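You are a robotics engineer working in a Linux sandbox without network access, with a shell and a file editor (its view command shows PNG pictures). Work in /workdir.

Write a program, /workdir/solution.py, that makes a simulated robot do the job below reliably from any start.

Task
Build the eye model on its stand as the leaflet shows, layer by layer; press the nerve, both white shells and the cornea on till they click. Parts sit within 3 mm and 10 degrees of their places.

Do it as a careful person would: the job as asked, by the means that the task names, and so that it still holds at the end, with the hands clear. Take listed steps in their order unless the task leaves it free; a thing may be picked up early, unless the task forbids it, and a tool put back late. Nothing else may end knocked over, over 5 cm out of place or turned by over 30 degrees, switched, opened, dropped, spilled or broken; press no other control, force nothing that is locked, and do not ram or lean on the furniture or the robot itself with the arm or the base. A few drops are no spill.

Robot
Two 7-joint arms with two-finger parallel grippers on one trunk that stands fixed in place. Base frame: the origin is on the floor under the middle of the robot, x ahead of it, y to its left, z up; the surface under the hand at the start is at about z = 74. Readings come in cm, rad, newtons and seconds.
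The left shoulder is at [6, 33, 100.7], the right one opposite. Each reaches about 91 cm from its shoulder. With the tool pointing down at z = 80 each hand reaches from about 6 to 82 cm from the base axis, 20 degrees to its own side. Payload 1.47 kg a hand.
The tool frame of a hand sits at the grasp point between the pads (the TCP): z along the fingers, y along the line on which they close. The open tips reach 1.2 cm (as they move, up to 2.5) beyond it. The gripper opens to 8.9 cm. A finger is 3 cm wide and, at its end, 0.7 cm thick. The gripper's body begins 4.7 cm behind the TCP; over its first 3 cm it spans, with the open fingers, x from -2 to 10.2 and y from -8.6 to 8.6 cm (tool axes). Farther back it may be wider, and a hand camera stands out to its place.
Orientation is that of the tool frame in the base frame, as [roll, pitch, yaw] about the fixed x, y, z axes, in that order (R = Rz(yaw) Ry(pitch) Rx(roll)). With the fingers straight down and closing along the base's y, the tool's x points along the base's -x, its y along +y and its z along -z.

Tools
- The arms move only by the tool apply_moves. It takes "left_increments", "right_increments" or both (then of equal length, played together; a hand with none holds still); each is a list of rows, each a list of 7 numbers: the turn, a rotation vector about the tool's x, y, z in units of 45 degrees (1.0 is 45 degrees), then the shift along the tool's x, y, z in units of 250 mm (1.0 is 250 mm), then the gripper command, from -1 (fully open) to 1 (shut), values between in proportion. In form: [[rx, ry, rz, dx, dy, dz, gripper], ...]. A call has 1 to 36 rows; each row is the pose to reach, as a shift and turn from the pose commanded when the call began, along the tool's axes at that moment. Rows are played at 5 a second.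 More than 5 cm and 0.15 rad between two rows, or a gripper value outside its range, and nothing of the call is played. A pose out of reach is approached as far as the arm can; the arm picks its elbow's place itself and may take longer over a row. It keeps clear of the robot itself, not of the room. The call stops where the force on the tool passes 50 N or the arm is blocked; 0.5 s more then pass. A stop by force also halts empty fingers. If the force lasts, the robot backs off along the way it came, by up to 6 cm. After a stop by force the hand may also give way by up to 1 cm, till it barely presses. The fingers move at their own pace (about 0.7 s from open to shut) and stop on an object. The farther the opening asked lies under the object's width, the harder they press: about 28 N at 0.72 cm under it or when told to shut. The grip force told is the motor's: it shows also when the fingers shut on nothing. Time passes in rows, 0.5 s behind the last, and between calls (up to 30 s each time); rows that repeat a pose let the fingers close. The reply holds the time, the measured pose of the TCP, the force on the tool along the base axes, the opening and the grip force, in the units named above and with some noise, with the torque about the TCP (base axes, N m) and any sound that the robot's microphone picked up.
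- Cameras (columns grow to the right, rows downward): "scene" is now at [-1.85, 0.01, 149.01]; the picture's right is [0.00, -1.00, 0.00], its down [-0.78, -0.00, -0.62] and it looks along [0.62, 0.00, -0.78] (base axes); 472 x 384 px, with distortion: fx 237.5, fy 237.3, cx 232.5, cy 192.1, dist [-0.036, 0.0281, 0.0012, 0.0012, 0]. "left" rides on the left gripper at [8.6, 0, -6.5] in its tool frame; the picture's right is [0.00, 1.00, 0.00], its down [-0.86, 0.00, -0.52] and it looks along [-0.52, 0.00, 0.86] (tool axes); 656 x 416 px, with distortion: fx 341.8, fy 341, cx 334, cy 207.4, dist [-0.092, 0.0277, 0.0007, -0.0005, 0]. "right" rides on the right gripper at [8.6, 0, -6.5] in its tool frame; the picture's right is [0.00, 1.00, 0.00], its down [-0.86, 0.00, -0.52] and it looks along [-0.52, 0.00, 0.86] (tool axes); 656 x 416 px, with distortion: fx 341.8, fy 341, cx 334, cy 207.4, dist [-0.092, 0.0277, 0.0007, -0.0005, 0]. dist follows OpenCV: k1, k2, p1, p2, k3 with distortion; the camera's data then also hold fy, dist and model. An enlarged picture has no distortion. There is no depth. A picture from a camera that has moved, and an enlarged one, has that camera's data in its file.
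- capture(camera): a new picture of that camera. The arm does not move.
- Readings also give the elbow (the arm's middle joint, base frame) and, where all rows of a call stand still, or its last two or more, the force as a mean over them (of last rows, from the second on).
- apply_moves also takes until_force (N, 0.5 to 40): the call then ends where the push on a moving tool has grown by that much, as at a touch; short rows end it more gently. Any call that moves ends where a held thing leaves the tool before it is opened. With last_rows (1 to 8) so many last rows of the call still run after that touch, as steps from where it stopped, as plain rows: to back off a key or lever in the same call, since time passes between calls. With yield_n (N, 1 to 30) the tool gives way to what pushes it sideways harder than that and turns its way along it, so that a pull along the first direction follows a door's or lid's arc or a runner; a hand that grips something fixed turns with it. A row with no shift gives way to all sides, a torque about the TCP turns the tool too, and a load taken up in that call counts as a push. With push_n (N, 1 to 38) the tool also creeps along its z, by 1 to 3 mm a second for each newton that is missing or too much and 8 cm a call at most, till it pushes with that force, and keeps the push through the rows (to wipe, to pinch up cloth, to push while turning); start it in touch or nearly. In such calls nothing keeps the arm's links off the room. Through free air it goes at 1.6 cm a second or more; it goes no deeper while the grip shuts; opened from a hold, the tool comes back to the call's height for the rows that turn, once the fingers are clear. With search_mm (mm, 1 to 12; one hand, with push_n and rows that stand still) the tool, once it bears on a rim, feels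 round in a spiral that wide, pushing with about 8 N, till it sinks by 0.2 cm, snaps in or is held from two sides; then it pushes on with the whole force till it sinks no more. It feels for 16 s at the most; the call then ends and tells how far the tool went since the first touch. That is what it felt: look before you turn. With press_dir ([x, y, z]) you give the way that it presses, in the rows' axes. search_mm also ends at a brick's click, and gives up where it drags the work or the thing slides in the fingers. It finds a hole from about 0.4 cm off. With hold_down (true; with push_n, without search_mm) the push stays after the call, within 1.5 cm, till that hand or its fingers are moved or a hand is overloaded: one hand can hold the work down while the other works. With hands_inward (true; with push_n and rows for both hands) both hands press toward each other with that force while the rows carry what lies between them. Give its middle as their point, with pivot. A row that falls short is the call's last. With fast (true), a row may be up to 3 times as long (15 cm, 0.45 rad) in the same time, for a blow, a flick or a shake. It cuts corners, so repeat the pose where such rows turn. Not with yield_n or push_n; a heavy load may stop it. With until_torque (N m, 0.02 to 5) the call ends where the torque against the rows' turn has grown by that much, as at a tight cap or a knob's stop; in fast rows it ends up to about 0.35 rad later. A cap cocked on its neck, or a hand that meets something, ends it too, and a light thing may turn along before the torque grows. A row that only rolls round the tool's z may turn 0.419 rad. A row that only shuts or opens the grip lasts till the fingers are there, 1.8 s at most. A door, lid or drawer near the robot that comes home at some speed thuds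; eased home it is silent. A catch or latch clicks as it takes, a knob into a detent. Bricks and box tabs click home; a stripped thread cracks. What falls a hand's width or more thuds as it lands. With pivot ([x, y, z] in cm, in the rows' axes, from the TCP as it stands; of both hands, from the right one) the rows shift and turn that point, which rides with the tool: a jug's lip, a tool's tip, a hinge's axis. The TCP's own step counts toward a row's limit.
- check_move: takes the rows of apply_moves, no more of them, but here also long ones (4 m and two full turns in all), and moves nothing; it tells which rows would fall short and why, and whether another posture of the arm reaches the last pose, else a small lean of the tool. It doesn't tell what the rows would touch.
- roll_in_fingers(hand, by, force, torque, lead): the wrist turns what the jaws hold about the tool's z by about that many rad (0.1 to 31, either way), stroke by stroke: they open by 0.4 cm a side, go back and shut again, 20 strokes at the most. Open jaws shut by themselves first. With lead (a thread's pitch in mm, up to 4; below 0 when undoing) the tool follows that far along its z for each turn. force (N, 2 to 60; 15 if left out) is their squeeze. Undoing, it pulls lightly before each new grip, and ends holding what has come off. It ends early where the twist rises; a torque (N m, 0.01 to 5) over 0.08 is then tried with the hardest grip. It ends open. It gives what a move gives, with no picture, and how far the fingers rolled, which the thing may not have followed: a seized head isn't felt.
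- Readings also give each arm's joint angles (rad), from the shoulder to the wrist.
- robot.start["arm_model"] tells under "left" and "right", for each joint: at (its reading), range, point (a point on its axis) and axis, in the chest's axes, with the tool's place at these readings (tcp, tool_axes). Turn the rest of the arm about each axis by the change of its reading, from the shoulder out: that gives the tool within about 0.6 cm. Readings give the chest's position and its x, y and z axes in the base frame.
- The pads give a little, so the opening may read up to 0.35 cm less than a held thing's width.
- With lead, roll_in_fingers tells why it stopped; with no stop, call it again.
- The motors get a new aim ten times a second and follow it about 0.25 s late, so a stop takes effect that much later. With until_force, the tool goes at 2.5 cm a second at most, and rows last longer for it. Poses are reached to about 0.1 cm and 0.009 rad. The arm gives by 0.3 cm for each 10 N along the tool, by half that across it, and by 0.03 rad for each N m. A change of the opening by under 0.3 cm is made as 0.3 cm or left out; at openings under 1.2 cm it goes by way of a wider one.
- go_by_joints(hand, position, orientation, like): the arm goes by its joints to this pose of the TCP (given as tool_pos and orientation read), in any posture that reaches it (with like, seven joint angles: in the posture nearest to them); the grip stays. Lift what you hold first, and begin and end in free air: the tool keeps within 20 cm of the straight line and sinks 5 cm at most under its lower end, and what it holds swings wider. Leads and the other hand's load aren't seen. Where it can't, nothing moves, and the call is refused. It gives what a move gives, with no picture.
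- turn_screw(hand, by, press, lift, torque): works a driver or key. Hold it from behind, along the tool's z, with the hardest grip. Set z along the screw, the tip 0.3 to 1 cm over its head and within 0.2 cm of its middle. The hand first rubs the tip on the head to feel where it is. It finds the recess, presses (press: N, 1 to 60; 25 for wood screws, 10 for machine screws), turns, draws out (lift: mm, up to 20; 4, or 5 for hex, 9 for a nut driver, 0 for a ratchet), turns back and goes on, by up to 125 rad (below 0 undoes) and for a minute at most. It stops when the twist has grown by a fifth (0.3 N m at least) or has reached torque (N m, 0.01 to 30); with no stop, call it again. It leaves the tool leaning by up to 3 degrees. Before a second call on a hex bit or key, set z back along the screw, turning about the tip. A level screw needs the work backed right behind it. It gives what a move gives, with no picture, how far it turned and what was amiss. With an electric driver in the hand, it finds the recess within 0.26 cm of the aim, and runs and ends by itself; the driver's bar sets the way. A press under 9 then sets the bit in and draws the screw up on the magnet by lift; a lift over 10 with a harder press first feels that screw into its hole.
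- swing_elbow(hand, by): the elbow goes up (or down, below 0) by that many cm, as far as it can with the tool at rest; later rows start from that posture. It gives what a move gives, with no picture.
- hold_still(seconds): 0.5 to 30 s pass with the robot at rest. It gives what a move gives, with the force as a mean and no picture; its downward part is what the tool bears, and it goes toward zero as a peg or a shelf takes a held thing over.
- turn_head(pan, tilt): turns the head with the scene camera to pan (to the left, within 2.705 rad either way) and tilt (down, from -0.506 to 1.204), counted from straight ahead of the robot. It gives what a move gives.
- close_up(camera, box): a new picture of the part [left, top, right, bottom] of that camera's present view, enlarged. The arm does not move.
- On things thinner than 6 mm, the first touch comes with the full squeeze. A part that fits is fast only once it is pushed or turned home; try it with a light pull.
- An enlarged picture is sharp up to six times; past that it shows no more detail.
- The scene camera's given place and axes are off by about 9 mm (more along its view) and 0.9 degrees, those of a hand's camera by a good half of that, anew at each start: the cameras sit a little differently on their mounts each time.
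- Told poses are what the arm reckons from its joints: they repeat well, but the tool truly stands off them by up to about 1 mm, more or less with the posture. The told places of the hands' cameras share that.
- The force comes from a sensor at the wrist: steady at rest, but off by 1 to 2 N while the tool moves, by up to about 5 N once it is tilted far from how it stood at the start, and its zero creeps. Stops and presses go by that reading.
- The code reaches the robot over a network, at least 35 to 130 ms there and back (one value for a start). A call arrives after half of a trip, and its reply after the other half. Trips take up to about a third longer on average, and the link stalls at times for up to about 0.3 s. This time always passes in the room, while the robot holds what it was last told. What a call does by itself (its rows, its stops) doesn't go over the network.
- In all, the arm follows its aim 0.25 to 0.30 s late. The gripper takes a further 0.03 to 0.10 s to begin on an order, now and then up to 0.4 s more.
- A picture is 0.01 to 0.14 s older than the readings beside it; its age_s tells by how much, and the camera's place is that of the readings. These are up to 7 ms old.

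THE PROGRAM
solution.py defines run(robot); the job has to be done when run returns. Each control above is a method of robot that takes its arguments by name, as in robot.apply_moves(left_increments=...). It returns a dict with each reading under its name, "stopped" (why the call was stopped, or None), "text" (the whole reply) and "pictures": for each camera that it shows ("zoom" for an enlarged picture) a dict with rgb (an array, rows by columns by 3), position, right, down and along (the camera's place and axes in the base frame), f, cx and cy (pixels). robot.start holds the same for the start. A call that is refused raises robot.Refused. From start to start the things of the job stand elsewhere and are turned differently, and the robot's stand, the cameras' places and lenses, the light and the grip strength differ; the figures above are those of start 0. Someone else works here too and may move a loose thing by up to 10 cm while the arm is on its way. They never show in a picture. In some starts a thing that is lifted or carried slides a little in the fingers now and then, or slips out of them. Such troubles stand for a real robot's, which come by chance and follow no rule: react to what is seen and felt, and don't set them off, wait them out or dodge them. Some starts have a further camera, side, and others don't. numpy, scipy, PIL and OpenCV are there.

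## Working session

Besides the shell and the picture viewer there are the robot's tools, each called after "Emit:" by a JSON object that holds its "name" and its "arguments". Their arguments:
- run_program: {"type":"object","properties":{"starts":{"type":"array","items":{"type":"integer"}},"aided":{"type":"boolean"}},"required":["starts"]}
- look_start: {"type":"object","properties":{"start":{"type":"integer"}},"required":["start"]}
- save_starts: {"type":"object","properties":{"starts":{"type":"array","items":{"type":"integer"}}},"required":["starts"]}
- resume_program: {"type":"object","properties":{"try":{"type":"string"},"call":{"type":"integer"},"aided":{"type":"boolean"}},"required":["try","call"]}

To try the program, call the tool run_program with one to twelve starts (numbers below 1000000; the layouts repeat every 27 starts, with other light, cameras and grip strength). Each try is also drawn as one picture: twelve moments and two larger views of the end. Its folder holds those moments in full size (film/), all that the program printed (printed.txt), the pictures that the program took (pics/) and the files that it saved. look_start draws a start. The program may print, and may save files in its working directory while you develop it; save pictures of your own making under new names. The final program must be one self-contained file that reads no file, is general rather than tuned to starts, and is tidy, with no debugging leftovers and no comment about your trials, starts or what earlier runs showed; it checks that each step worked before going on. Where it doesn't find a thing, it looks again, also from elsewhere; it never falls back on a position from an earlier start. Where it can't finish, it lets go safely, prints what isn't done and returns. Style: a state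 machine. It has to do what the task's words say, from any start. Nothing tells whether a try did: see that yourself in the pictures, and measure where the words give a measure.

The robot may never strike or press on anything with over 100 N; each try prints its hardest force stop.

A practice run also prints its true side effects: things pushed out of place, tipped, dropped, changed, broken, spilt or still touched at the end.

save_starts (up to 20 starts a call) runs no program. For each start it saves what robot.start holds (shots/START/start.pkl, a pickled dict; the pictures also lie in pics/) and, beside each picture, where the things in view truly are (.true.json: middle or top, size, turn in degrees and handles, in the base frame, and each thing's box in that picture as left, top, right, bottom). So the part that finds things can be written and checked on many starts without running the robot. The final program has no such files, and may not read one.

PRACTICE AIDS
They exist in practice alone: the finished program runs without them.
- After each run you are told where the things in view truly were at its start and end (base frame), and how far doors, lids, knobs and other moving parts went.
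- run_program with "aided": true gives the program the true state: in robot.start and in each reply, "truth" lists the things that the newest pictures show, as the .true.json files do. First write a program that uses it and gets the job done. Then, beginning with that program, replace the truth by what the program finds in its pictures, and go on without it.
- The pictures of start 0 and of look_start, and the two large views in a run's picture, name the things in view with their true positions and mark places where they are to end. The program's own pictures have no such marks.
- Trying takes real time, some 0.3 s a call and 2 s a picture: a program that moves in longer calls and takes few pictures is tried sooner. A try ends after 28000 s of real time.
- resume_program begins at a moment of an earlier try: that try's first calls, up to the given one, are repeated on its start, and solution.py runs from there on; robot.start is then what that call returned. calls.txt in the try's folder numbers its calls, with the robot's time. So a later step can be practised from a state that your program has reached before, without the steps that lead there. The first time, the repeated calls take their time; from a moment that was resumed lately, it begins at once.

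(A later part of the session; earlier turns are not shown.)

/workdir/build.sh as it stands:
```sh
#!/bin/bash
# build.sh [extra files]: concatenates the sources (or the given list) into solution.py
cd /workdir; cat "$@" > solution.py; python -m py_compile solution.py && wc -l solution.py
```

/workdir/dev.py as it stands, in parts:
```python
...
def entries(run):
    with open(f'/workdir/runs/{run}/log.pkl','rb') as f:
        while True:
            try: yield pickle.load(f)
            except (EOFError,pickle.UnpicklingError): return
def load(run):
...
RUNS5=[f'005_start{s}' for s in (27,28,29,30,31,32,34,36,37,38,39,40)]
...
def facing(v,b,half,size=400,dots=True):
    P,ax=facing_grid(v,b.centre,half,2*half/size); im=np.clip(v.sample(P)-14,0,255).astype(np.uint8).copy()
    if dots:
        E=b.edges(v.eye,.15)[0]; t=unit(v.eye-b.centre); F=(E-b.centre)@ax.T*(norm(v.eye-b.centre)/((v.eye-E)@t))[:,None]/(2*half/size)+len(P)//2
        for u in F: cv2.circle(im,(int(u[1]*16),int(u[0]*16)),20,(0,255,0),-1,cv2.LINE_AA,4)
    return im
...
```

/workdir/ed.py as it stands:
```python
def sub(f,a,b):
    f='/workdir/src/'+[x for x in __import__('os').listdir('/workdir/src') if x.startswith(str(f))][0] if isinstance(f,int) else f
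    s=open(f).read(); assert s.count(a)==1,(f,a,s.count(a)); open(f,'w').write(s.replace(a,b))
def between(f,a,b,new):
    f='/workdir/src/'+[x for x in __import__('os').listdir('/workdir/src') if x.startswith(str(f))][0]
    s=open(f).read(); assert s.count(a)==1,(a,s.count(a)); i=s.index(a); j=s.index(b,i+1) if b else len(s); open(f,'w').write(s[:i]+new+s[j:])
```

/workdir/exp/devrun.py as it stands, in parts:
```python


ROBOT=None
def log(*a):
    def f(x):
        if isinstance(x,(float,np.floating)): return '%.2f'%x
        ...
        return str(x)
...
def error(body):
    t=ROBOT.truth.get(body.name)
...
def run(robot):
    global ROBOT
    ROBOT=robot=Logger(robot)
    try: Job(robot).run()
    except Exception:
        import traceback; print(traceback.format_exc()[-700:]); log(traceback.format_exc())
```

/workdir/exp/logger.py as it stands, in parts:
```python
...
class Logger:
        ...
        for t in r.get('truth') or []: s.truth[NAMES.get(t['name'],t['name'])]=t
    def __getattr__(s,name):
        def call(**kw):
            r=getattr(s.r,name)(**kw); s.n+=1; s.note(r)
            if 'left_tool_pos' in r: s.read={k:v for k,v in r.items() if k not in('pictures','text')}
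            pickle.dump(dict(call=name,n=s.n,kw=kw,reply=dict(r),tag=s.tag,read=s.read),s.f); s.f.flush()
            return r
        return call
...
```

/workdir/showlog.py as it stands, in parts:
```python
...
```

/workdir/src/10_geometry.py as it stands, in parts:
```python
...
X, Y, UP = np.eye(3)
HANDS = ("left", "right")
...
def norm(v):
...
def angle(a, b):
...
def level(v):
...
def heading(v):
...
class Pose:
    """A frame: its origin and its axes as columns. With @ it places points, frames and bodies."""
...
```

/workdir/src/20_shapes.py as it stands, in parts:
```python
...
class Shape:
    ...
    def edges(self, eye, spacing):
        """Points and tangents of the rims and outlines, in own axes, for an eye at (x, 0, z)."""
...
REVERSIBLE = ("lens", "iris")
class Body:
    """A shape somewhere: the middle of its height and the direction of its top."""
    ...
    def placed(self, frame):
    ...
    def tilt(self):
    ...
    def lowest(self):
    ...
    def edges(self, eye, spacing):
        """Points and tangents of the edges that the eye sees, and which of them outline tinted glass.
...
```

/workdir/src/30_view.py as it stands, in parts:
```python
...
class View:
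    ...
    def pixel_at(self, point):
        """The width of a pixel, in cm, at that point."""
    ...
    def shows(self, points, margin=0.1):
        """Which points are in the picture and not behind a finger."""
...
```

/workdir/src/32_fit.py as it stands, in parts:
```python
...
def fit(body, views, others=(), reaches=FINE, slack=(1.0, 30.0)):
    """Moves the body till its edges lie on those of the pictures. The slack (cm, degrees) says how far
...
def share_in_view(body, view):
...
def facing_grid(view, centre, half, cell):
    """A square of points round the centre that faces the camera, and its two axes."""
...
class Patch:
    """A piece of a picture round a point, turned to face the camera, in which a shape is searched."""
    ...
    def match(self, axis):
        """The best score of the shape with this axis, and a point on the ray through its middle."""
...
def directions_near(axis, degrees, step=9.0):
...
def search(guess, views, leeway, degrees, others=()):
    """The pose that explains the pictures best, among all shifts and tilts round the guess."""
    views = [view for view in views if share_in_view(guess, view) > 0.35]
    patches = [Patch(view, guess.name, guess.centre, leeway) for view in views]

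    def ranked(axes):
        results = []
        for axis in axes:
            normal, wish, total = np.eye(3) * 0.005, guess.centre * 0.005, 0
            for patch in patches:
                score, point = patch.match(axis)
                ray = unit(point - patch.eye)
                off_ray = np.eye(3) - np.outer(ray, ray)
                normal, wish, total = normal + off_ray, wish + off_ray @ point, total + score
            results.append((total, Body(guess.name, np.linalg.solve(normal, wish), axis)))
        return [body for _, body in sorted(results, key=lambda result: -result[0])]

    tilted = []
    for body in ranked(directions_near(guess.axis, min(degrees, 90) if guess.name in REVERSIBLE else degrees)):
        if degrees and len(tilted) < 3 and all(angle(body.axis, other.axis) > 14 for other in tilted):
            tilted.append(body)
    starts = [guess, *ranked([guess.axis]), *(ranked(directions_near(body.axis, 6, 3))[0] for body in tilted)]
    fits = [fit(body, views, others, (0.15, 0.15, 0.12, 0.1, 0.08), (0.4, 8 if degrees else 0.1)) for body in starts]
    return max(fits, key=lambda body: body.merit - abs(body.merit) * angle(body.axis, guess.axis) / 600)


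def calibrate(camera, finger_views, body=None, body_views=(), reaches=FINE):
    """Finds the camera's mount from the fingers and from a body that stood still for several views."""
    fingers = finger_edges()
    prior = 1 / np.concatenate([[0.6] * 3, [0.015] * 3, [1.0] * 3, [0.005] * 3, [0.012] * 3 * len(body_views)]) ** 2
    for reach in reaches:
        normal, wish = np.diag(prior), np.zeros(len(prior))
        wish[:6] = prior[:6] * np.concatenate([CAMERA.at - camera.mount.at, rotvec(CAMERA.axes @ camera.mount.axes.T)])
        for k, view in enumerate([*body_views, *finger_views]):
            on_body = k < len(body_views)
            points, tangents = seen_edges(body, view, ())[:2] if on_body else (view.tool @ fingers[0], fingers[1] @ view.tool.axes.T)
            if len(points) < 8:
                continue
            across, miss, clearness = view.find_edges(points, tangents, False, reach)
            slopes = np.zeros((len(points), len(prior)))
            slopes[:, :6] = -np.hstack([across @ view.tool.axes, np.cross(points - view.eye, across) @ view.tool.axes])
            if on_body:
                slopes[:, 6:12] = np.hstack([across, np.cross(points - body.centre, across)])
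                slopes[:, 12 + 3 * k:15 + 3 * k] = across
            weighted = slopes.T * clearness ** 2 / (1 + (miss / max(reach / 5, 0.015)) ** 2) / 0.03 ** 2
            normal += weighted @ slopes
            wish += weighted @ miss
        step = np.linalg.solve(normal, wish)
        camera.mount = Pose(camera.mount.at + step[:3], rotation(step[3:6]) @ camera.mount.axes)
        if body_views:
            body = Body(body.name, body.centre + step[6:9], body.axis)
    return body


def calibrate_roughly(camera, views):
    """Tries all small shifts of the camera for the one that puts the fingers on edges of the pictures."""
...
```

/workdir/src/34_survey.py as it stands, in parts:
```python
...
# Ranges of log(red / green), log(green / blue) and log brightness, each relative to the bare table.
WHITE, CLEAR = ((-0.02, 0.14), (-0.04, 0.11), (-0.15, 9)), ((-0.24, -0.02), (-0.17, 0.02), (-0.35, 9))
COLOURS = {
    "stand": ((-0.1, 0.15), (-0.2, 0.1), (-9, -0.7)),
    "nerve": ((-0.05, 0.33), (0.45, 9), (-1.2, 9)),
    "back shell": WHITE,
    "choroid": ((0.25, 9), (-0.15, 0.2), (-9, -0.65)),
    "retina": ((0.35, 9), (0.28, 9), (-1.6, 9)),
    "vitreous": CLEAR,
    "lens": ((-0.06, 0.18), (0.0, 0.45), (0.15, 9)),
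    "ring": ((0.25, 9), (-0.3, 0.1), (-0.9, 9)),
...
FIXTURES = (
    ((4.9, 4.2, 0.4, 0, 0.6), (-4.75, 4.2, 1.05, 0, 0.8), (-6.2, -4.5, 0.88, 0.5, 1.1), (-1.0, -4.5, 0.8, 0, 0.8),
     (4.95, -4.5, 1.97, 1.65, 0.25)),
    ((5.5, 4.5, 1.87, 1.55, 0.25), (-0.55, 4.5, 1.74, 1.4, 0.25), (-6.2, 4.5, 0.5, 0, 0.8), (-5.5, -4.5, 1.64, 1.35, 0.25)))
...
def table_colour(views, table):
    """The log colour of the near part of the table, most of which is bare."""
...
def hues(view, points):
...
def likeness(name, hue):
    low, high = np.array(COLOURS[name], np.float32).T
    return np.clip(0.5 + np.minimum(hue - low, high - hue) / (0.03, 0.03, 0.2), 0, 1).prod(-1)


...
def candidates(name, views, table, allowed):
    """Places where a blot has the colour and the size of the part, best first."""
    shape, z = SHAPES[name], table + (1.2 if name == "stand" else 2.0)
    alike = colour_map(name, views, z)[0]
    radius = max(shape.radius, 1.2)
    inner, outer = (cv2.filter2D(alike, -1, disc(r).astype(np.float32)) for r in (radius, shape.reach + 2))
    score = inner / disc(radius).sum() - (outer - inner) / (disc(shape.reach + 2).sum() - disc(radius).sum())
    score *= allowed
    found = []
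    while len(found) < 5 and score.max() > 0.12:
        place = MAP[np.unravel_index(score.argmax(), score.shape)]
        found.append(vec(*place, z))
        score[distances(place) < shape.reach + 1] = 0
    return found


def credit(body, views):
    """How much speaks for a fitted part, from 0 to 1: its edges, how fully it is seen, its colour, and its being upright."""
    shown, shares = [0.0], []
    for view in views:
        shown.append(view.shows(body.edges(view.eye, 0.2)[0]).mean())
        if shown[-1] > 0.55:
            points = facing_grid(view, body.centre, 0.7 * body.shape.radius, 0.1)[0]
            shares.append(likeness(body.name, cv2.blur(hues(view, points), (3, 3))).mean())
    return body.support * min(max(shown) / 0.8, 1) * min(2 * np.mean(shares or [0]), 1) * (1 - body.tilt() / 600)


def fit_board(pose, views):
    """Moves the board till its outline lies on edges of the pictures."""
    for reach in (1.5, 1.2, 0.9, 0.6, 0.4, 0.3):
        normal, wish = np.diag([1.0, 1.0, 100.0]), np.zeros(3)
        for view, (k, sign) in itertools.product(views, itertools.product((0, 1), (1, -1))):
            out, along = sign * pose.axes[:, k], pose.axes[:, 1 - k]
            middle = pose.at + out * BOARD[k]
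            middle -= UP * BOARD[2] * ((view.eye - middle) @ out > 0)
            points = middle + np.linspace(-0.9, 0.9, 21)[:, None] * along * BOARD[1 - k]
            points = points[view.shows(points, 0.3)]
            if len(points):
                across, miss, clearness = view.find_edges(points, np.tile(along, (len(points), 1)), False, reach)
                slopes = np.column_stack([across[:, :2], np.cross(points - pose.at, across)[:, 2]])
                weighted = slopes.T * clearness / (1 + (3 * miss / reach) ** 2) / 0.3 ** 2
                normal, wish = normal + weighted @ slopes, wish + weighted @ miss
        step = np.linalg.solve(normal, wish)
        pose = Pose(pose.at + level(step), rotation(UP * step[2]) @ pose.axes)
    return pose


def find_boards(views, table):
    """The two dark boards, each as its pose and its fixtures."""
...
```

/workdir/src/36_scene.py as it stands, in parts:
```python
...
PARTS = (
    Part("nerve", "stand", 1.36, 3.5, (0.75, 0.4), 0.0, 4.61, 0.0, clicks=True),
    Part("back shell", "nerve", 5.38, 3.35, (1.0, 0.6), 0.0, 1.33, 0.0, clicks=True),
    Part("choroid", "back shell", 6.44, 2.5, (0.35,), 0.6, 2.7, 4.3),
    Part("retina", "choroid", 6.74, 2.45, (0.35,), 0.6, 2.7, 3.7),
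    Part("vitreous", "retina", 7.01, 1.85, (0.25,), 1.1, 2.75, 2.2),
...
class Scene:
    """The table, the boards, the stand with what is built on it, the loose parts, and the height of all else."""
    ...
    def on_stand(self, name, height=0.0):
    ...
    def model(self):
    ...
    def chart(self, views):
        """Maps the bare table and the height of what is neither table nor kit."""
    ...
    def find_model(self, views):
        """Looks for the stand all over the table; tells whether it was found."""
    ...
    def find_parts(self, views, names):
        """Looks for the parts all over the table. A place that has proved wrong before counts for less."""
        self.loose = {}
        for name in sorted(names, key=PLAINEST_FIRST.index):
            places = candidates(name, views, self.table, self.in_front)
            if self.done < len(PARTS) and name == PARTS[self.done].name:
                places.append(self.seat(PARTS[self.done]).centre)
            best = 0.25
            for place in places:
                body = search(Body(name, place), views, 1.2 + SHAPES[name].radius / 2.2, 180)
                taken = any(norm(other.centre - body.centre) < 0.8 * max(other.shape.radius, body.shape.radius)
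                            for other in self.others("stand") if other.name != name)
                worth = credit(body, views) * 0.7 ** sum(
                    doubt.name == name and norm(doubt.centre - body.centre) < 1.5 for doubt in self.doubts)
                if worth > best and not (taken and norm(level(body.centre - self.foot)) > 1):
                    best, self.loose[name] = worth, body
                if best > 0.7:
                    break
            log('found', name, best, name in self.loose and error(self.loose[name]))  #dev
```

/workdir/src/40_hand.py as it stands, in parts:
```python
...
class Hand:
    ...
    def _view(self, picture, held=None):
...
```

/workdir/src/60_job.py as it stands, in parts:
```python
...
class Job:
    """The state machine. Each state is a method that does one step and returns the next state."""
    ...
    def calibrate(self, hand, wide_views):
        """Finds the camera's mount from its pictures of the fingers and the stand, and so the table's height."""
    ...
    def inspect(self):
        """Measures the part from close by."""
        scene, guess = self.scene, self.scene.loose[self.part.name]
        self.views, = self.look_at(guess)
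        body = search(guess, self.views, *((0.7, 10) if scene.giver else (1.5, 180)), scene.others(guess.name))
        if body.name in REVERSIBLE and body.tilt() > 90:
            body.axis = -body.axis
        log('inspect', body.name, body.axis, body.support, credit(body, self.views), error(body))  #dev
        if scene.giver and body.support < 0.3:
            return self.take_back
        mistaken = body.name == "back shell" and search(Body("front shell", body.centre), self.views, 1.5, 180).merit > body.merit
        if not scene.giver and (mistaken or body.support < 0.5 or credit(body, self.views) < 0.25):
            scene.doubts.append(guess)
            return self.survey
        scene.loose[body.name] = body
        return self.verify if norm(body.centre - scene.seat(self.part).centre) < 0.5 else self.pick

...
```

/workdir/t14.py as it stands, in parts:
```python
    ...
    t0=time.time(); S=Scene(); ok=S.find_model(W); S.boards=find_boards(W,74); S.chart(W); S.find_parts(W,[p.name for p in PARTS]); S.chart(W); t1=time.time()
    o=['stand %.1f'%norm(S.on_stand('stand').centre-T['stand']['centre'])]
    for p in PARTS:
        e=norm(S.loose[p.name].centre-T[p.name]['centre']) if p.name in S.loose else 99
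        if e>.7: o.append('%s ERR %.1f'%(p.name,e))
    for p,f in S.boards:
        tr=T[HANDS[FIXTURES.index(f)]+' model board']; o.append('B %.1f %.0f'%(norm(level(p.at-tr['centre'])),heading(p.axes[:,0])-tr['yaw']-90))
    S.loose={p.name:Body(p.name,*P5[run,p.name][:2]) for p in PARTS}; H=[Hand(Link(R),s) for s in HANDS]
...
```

View /tmp/a.png

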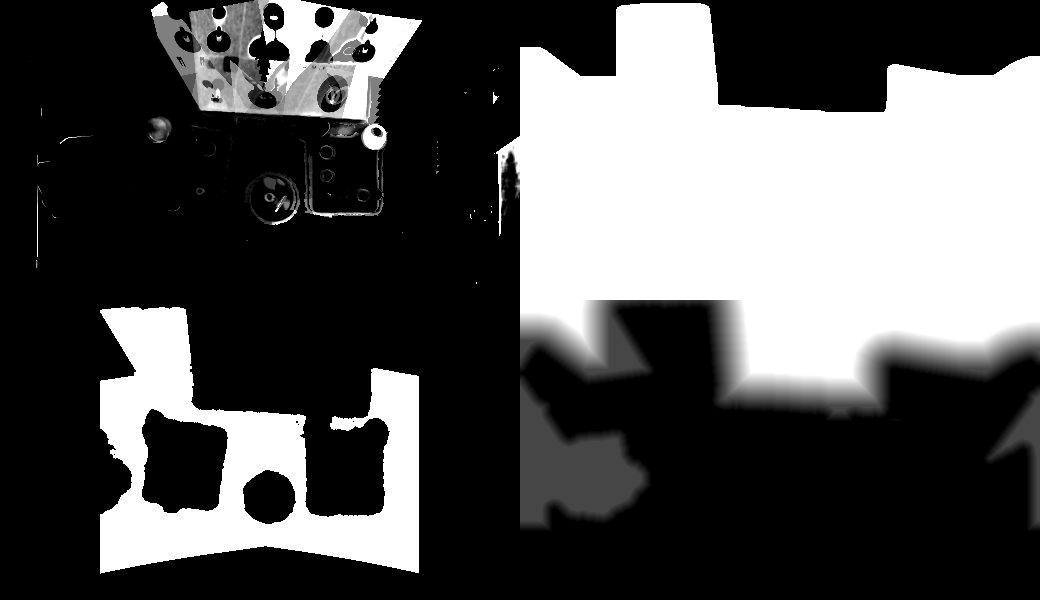

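```bash
cd /workdir && cat > t17.py <<'E'
from dev import *
import dev
R=collections.defaultdict(list)
for run in RUNS5+['010_start27','010_start28','010_start30','010_start32']:
    views,cams,T=load(run)
    W=[v for v in views if v.wide and ('survey' in v.tag or run[:3]=='010' and v.n<19)]
    for h in HANDS:
        own=[v for v in W if v.side==h]; calibrate_roughly(cams[h],own); cams[h].white=table_colour(own,74)
    for n in COLOURS:
        if n in T:
            b=Body(n,T[n]['centre'])
            for v in W:
                if share_in_view(b,v)>.9:
                    P=facing_grid(v,b.centre,.5*b.shape.radius,.1)[0]; H=hues(v,P).reshape(-1,3); R[n].append(np.median(H,0))
for n,r in R.items():
    r=np.array(r); print('%-12s'%n,len(r),*[np.percentile(r[:,k],[0,10,50,90,100]) for k in range(3)],COLOURS[n])
E
python t17.py
```

```text
stand        40 [-0.04  0.    0.02  0.03  0.04] [-0.08 -0.07 -0.04 -0.03 -0.03] [-1.32 -1.25 -0.7  -0.45 -0.39] ((-0.1, 0.15), (-0.2, 0.1), (-9, -0.7))
nerve        33 [0.05 0.06 0.14 0.17 0.17] [0.65 0.68 0.79 0.91 0.95] [-0.16  0.11  0.18  0.31  0.34] ((-0.05, 0.33), (0.45, 9), (-1.2, 9))
back shell   26 [-0.03  0.01  0.05  0.08  0.08] [0.01 0.02 0.03 0.05 0.06] [-0.    0.04  0.18  0.32  0.4 ] ((-0.02, 0.14), (-0.04, 0.11), (-0.15, 9))
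choroid      35 [0.05 0.47 0.68 0.85 0.91] [-0.04 -0.02  0.    0.02  0.03] [-1.66 -1.61 -1.45 -1.19 -0.9 ] ((0.25, 9), (-0.15, 0.2), (-9, -0.65))
retina       36 [0.45 0.55 0.7  0.79 0.81] [0.29 0.42 0.52 0.56 0.59] [-1.09 -0.96 -0.61 -0.28 -0.08] ((0.35, 9), (0.28, 9), (-1.6, 9))
vitreous     42 [-0.13 -0.1  -0.08 -0.04 -0.03] [-0.06 -0.06 -0.05 -0.03 -0.  ] [0.08 0.14 0.27 0.38 0.46] ((-0.24, -0.02), (-0.17, 0.02), (-0.35, 9))
lens         46 [-0.02  0.05  0.07  0.11  0.12] [0.   0.07 0.16 0.21 0.25] [0.31 0.35 0.48 0.63 0.72] ((-0.06, 0.18), (0.0, 0.45), (0.15, 9))
ring         32 [0.05 0.08 0.33 0.52 0.67] [-0.12 -0.11 -0.09 -0.06 -0.05] [-1.66 -1.44 -1.11 -0.88 -0.48] ((0.25, 9), (-0.3, 0.1), (-0.9, 9))
iris         39 [-0.67 -0.64 -0.5  -0.37  0.03] [-0.38 -0.34 -0.29 -0.2  -0.07] [-1.24 -0.2  -0.08  0.13  0.19] ((-9, -0.2), (-9, -0.12), (-1.5, 9))
front shell  27 [0.01 0.03 0.05 0.08 0.09] [-0.01 -0.01  0.02  0.03  0.05] [-1.01 -0.58  0.25  0.56  0.64] ((-0.02, 0.14), (-0.04, 0.11), (-0.15, 9))
cornea       37 [-0.18 -0.14 -0.1  -0.07 -0.01] [-0.09 -0.07 -0.06 -0.05 -0.03] [-0.13  0.    0.12  0.26  0.34] ((-0.24, -0.02), (-0.17, 0.02), (-0.35, 9))
```

```bash
cd /workdir && cat > t19.py <<'E'
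from dev import *
ims=[]
for run,ns in(('010_start32',(245,266,269,270)),('010_start28',(252,255,256,290))):
    views,cams,T=load(run)
    ims+= [cv2.resize(v.rgb,(340,340)) for v in views if v.n in ns]
cv2.imwrite('/tmp/a.png',cv2.cvtColor(np.vstack([np.hstack(ims[:4]),np.hstack(ims[4:8])]),cv2.COLOR_RGB2BGR))
E
python t19.py
```

```text
(no output)
```

View /tmp/a.png

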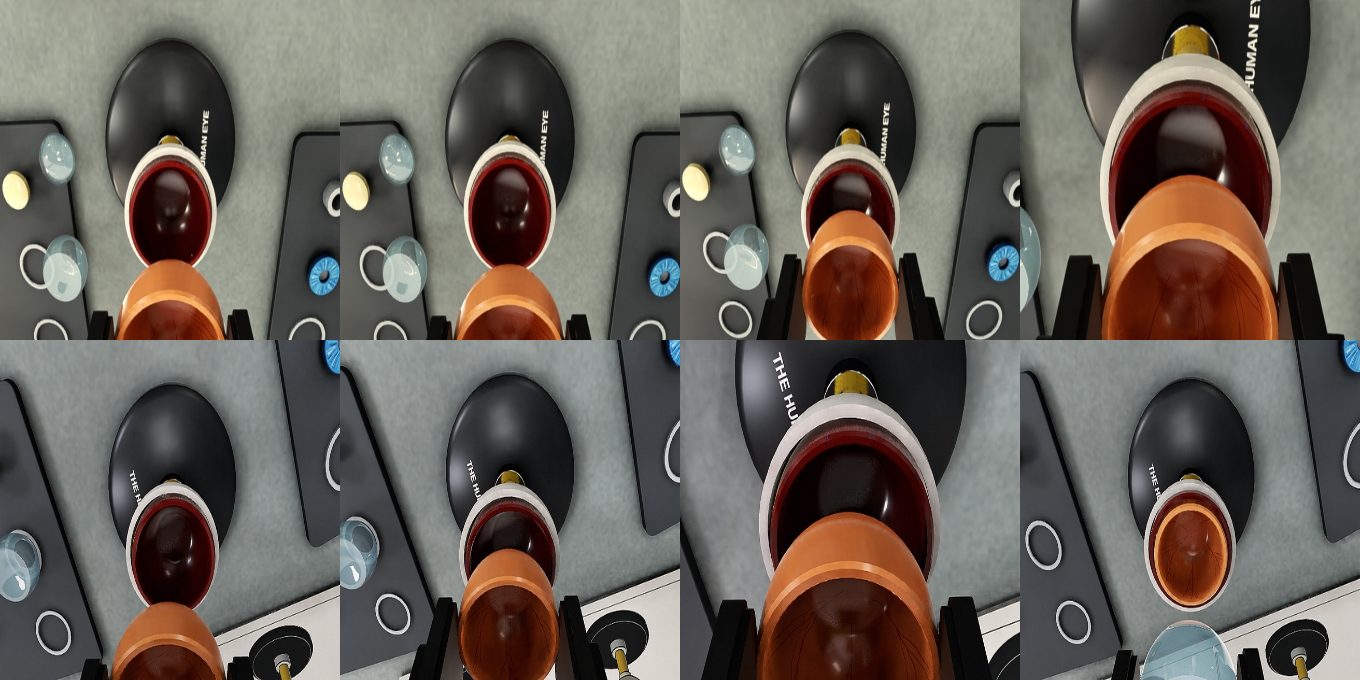

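```bash
cd /workdir && cat >> dev.py <<'E'
class Halt(BaseException): pass
class Replay:
    class Refused(Exception): pass
    def __init__(s,run,stop):
        s.E=entries(run); s.start=next(s.E)['reply']; s.stop=stop; s.n=0
    def __getattr__(s,name):
        def call(**kw):
            if s.n>=s.stop: raise Halt
            e=next(s.E); s.n=e['n']; assert e['call']==name,(e['n'],e['call'],name); return e['reply']
        return call
def state_at(run,n):
    """job with the logged state just before call n, and the view taken by call n"""
    E=entries(run); st=next(E)['reply']
    class R: start=st
    job=Job(R)
    for e in E:
        if e['n']==n: break
    s=e['state']; S=job.scene; mk=lambda b:b and Body(*b)
    S.foot,S.done,S.table=s['foot'],s['done'],s['table']; S.loose={b[0]:mk(b) for b in s['loose']}; S.boards=[(Pose(a,x),f) for a,x,f in s['boards']]
    job.link.readings=e['read']; job.hand=job.hands[HANDS.index(s['side'])]
    for h in job.hands:
        m,h.camera.white,held,off=s[h.side]; h.camera.mount=Pose(*m); h.held=mk(held); h.offset=Pose(*off)
    v=None
    if 'camera' in e['kw']:
        h=job.hands[HANDS.index(e['kw']['camera'])]; d=e['reply']['pictures'][h.side if e['call']=='capture' else 'zoom']
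        v=h._view(d,h.held if e['call']=='capture' else None); v.rgb=d['rgb']
    return job,v
def save(ims,cols=4,size=340,name='/tmp/a.png'):
    ims=[cv2.resize(i,(size,size),interpolation=cv2.INTER_AREA) for i in ims]; ims+=[ims[0]*0]*(-len(ims)%cols)
    cv2.imwrite(name,cv2.cvtColor(np.vstack([np.hstack(ims[k:k+cols]) for k in range(0,len(ims),cols)]),cv2.COLOR_RGB2BGR))
E
python - <<'E'
s=open('/workdir/exp/logger.py').read()
s=s.replace("pickle.dump(dict(call=name,n=s.n,","pickle.dump(dict(state=s.state(),call=name,n=s.n,")
s=s.replace("    def __getattr__","""    def state(s):
        j=s.job; S=j.scene; b=lambda b:b and (b.name,b.centre,b.axis)
        return dict(foot=S.foot,done=S.done,table=S.table,loose=[b(x) for x in S.loose.values()],boards=[(p.at,p.axes,f) for p,f in S.boards],side=j.hand.side,
            **{h.side:((h.camera.mount.at,h.camera.mount.axes),h.camera.white,b(h.held),(h.offset.at,h.offset.axes)) for h in j.hands})
    def __getattr__""")
open('/workdir/exp/logger.py','w').write(s)
s=open('/workdir/exp/devrun.py').read()
s=s.replace("try: Job(robot).run()","robot.job=Job(robot)\n    try: robot.job.run()")
open('/workdir/exp/devrun.py','w').write(s)
E
cat > t19.py <<'E'
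from dev import *
import dev
job=Job(Replay('010_start32',245))
old=Scene.track_model
def tm(self,views,others=()):
    if job.link.robot.n==245:
        m=self.model(); print('guess',m.centre)
        f=search(m,views,1.0,0,others); print(f.centre-m.centre,f.support)
        P=Patch(views[0],m.name,m.centre,1.0); print('cell',P.cell,P.match(UP)[1]-m.centre, views[0].pixel_at(m.centre))
        g=fit(m,views,others,(0.4,.3,.25,.2,.15,.1,.08),(.4,.1)); print(g.centre-m.centre,g.support)
        g2=fit(f,views,others,(0.15,.15,.12,.1,.08),(.4,.1)); print(g2.centre-m.centre,g2.support)
        views[0].rgb=np.clip(views[0].image-14,0,255).astype(np.uint8)
        save([facing(views[0],b,8,680) for b in(f,g)],2,680); raise Halt
    return old(self,views,others)
Scene.track_model=tm
try: job.run()
except Halt: pass
E
time python t19.py
```

```text
guess [47.88  7.   78.76]
[ 0.05  0.01 -0.09] 0.4340278748416212
cell 0.12428571428571428 [0. 0. 0.] 0.03942061466291935
[ 0.19 -0.   -0.13] 0.6550780279709075
[ 0.06  0.01 -0.12] 0.44273945840892837
real	0m43.243s
user	0m43.690s
sys	0m0.513s
```

View /tmp/a.png

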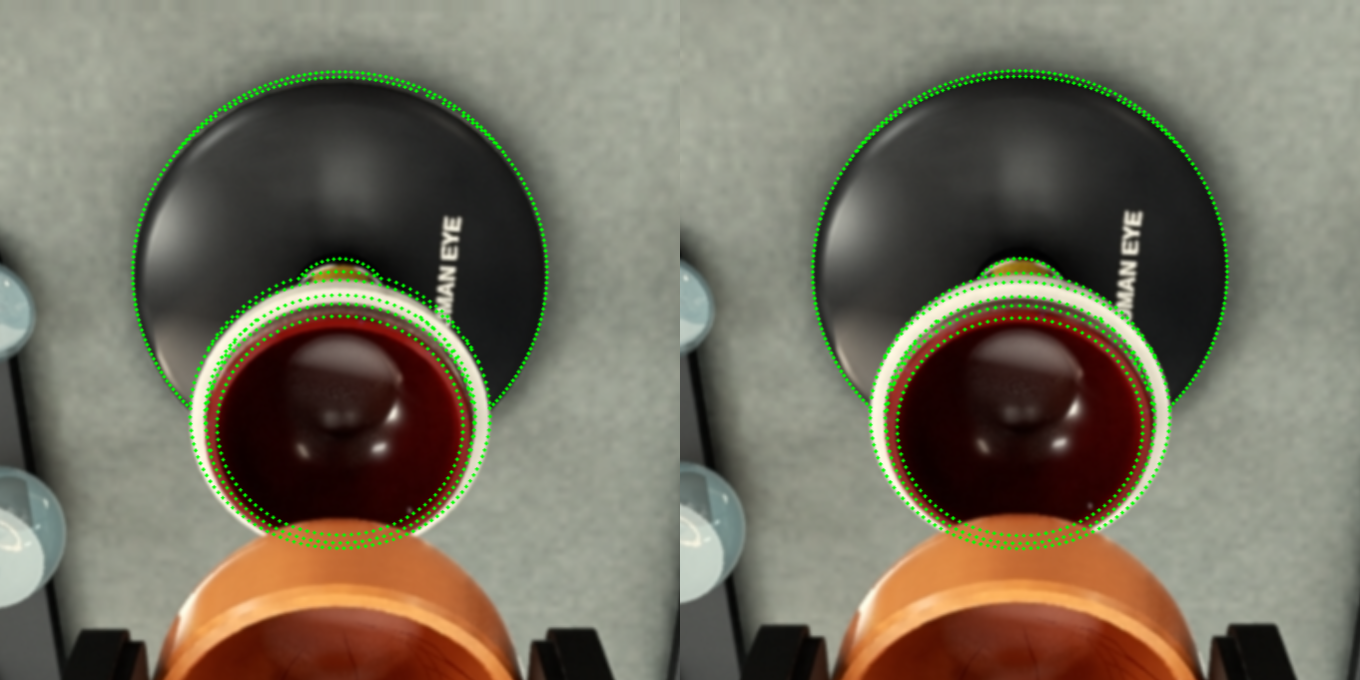

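```bash
cd /workdir && cat > /tmp/e1.py <<'E'
from ed import *
between(32,"    tilted = []\n","def calibrate(camera",'''    def best_fit(starts):
        fits = [fit(body, views, others, (0.15, 0.15, 0.12, 0.1, 0.08), (0.4, 8 if degrees else 0.1)) for body in starts]
        return max(fits, key=lambda body: body.merit - abs(body.merit) * angle(body.axis, guess.axis) / 600)

    tilted = []
    for body in ranked(directions_near(guess.axis, min(degrees, 90) if guess.name in REVERSIBLE else degrees)):
        if degrees and len(tilted) < 3 and all(angle(body.axis, other.axis) > 14 for other in tilted):
            tilted.append(body)
    best = best_fit([guess, *ranked([guess.axis]), *(ranked(directions_near(body.axis, 6, 3))[0] for body in tilted)])
    if 0.3 < best.support < 0.75:  # it may have settled on neighbouring edges
        best = best_fit(best.placed(Pose(0.17 * way)) for way in (0 * X, X, Y, -X, -Y))
    return best


''')
sub(34,"WHITE, CLEAR = ((-0.02, 0.14), (-0.04, 0.11), (-0.15, 9)), ((-0.24, -0.02), (-0.17, 0.02), (-0.35, 9))",
"WHITE, CLEAR = ((-0.09, 0.18), (-0.07, 0.14), (-0.2, 9)), ((-0.28, 0.01), (-0.19, 0.04), (-0.35, 9))")
sub(34,'"lens": ((-0.06, 0.18), (0.0, 0.45), (0.15, 9))','"lens": ((-0.08, 0.22), (-0.02, 0.45), (0.1, 9))')
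sub(34,"/ (0.03, 0.03, 0.2), 0, 1)","/ (0.06, 0.06, 0.25), 0, 1)")
sub(34,"while len(found) < 5 and","while len(found) < 7 and")
between(34,"def credit(","def fit_board",'''def credit(body, views, table):
    """How much speaks for a fitted part, from 0 to 1: its edges, how fully it is seen, its colour,
    its being upright, and its not reaching into the table."""
    shown, shares = [0.0], []
    for view in views:
        shown.append(view.shows(body.edges(view.eye, 0.2)[0]).mean())
        if shown[-1] > 0.55:
            points = facing_grid(view, body.centre, 0.7 * body.shape.radius, 0.1)[0]
            shares.append(likeness(body.name, cv2.blur(hues(view, points), (3, 3))).mean())
    return (body.support * min(max(shown) / 0.8, 1) * min(2 * np.mean(shares or [0]), 1) * (1 - body.tilt() / 600)
            * np.clip(1.6 + body.lowest() - table, 0, 1))


''')
sub(36,"credit(body, views) *","credit(body, views, self.table) *")
sub(36,"taken = any(norm(other.centre - body.centre) <","taken = any(norm(level(other.centre - body.centre)) <")
sub(60,"body.support, credit(body, self.views), error(body))","body.support, credit(body, self.views, scene.table), error(body))")
sub(60,"credit(body, self.views) < 0.25","credit(body, self.views, scene.table) < 0.25")
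E
PYTHONPATH=. python /tmp/e1.py
cat > t18.py <<'E'
from dev import *
import dev
rng=np.random.default_rng(int(sys.argv[2])); amp=float(sys.argv[3])
RUNS=RUNS5+['010_start27','010_start28','010_start30','010_start32']
for run in RUNS[int(sys.argv[1])::2]:
    views,cams,T=load(run)
    W=[v for v in views if v.wide and ('survey' in v.tag or run[:3]!='005' and v.n<19)]
    for h in HANDS:
        own=[v for v in W if v.side==h]; calibrate_roughly(cams[h],own); cams[h].white=table_colour(own,74)+amp*rng.uniform(-1,1,3)+2*amp*rng.uniform(-1,1)
    t0=time.time(); S=Scene(); ok=S.find_model(W); S.boards=find_boards(W,74); S.chart(W)
    L=[]; dev.log=lambda *a:L.append(a); S.find_parts(W,[p.name for p in PARTS]); S.chart(W); t1=time.time(); dev.log=lambda *a:None
    o=['stand %.1f'%norm(S.on_stand('stand').centre-T['stand']['centre'])]
    for p in PARTS:
        e=norm(S.loose[p.name].centre-T[p.name]['centre']) if p.name in S.loose else 99
        if e>.9: o.append('%s ERR %.1f'%(p.name,e))
    for p,f in S.boards:
        tr=T[HANDS[FIXTURES.index(f)]+' model board']; o.append('B %.1f %.0f'%(norm(level(p.at-tr['centre'])),heading(p.axes[:,0])-tr['yaw']-90))
    print(run,'|'.join(o),'min %s %.2f'%min((l[1:3] for l in L),key=lambda x:x[1]),'%.0fs'%(t1-t0),flush=True)
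E
export OMP_NUM_THREADS=1 OPENBLAS_NUM_THREADS=1; (python t18.py 0 0 0.03 > /tmp/o0 & python t18.py 1 1 0.03 > /tmp/o1; wait); cat /tmp/o0 /tmp/o1
```

```text
005_start27 stand 0.2|back shell ERR 1.5|B 0.3 0|B 0.2 -0 min choroid 0.52 19s
005_start29 stand 0.2|B 0.2 0|B 0.3 -0 min choroid 0.54 30s
005_start31 stand 0.1|B 0.1 0|B 1.5 0 min vitreous 0.52 22s
005_start34 stand 0.2|vitreous ERR 1.3|B 0.1 0|B 0.2 0 min choroid 0.52 15s
005_start37 stand 0.0|B 0.1 -0|B 0.0 -0 min cornea 0.62 17s
005_start39 stand 0.2|B 0.3 -0|B 0.1 0 min ring 0.60 13s
010_start27 stand 0.2|B 0.3 0|B 0.3 -0 min choroid 0.53 14s
010_start30 stand 0.1|choroid ERR 1.0|B 0.1 -0|B 0.3 1 min ring 0.59 21s
005_start28 stand 0.2|B 0.2 -0|B 0.2 1 min ring 0.62 15s
005_start30 stand 0.1|B 0.1 -0|B 0.0 -0 min vitreous 0.64 18s
005_start32 stand 0.1|B 0.3 -0|B 0.0 1 min choroid 0.62 22s
005_start36 stand 0.2|B 0.2 0|B 0.1 0 min vitreous 0.56 21s
005_start38 stand 0.3|B 0.1 0|B 0.3 0 min choroid 0.55 17s
005_start40 stand 0.0|B 0.1 -0|B 0.2 -1 min nerve 0.59 20s
010_start28 stand 0.2|B 0.2 -0|B 0.2 1 min ring 0.61 15s
010_start32 stand 0.3|B 0.3 0|B 0.0 1 min choroid 0.60 20s
```

```bash
cd /workdir && sed -i 's/np.clip(1.6 + body.lowest()/np.clip(1.8 + body.lowest()/' src/34_survey.py && ./build.sh src/*.py exp/logger.py exp/devrun.py
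```

```text
1794 solution.py
```

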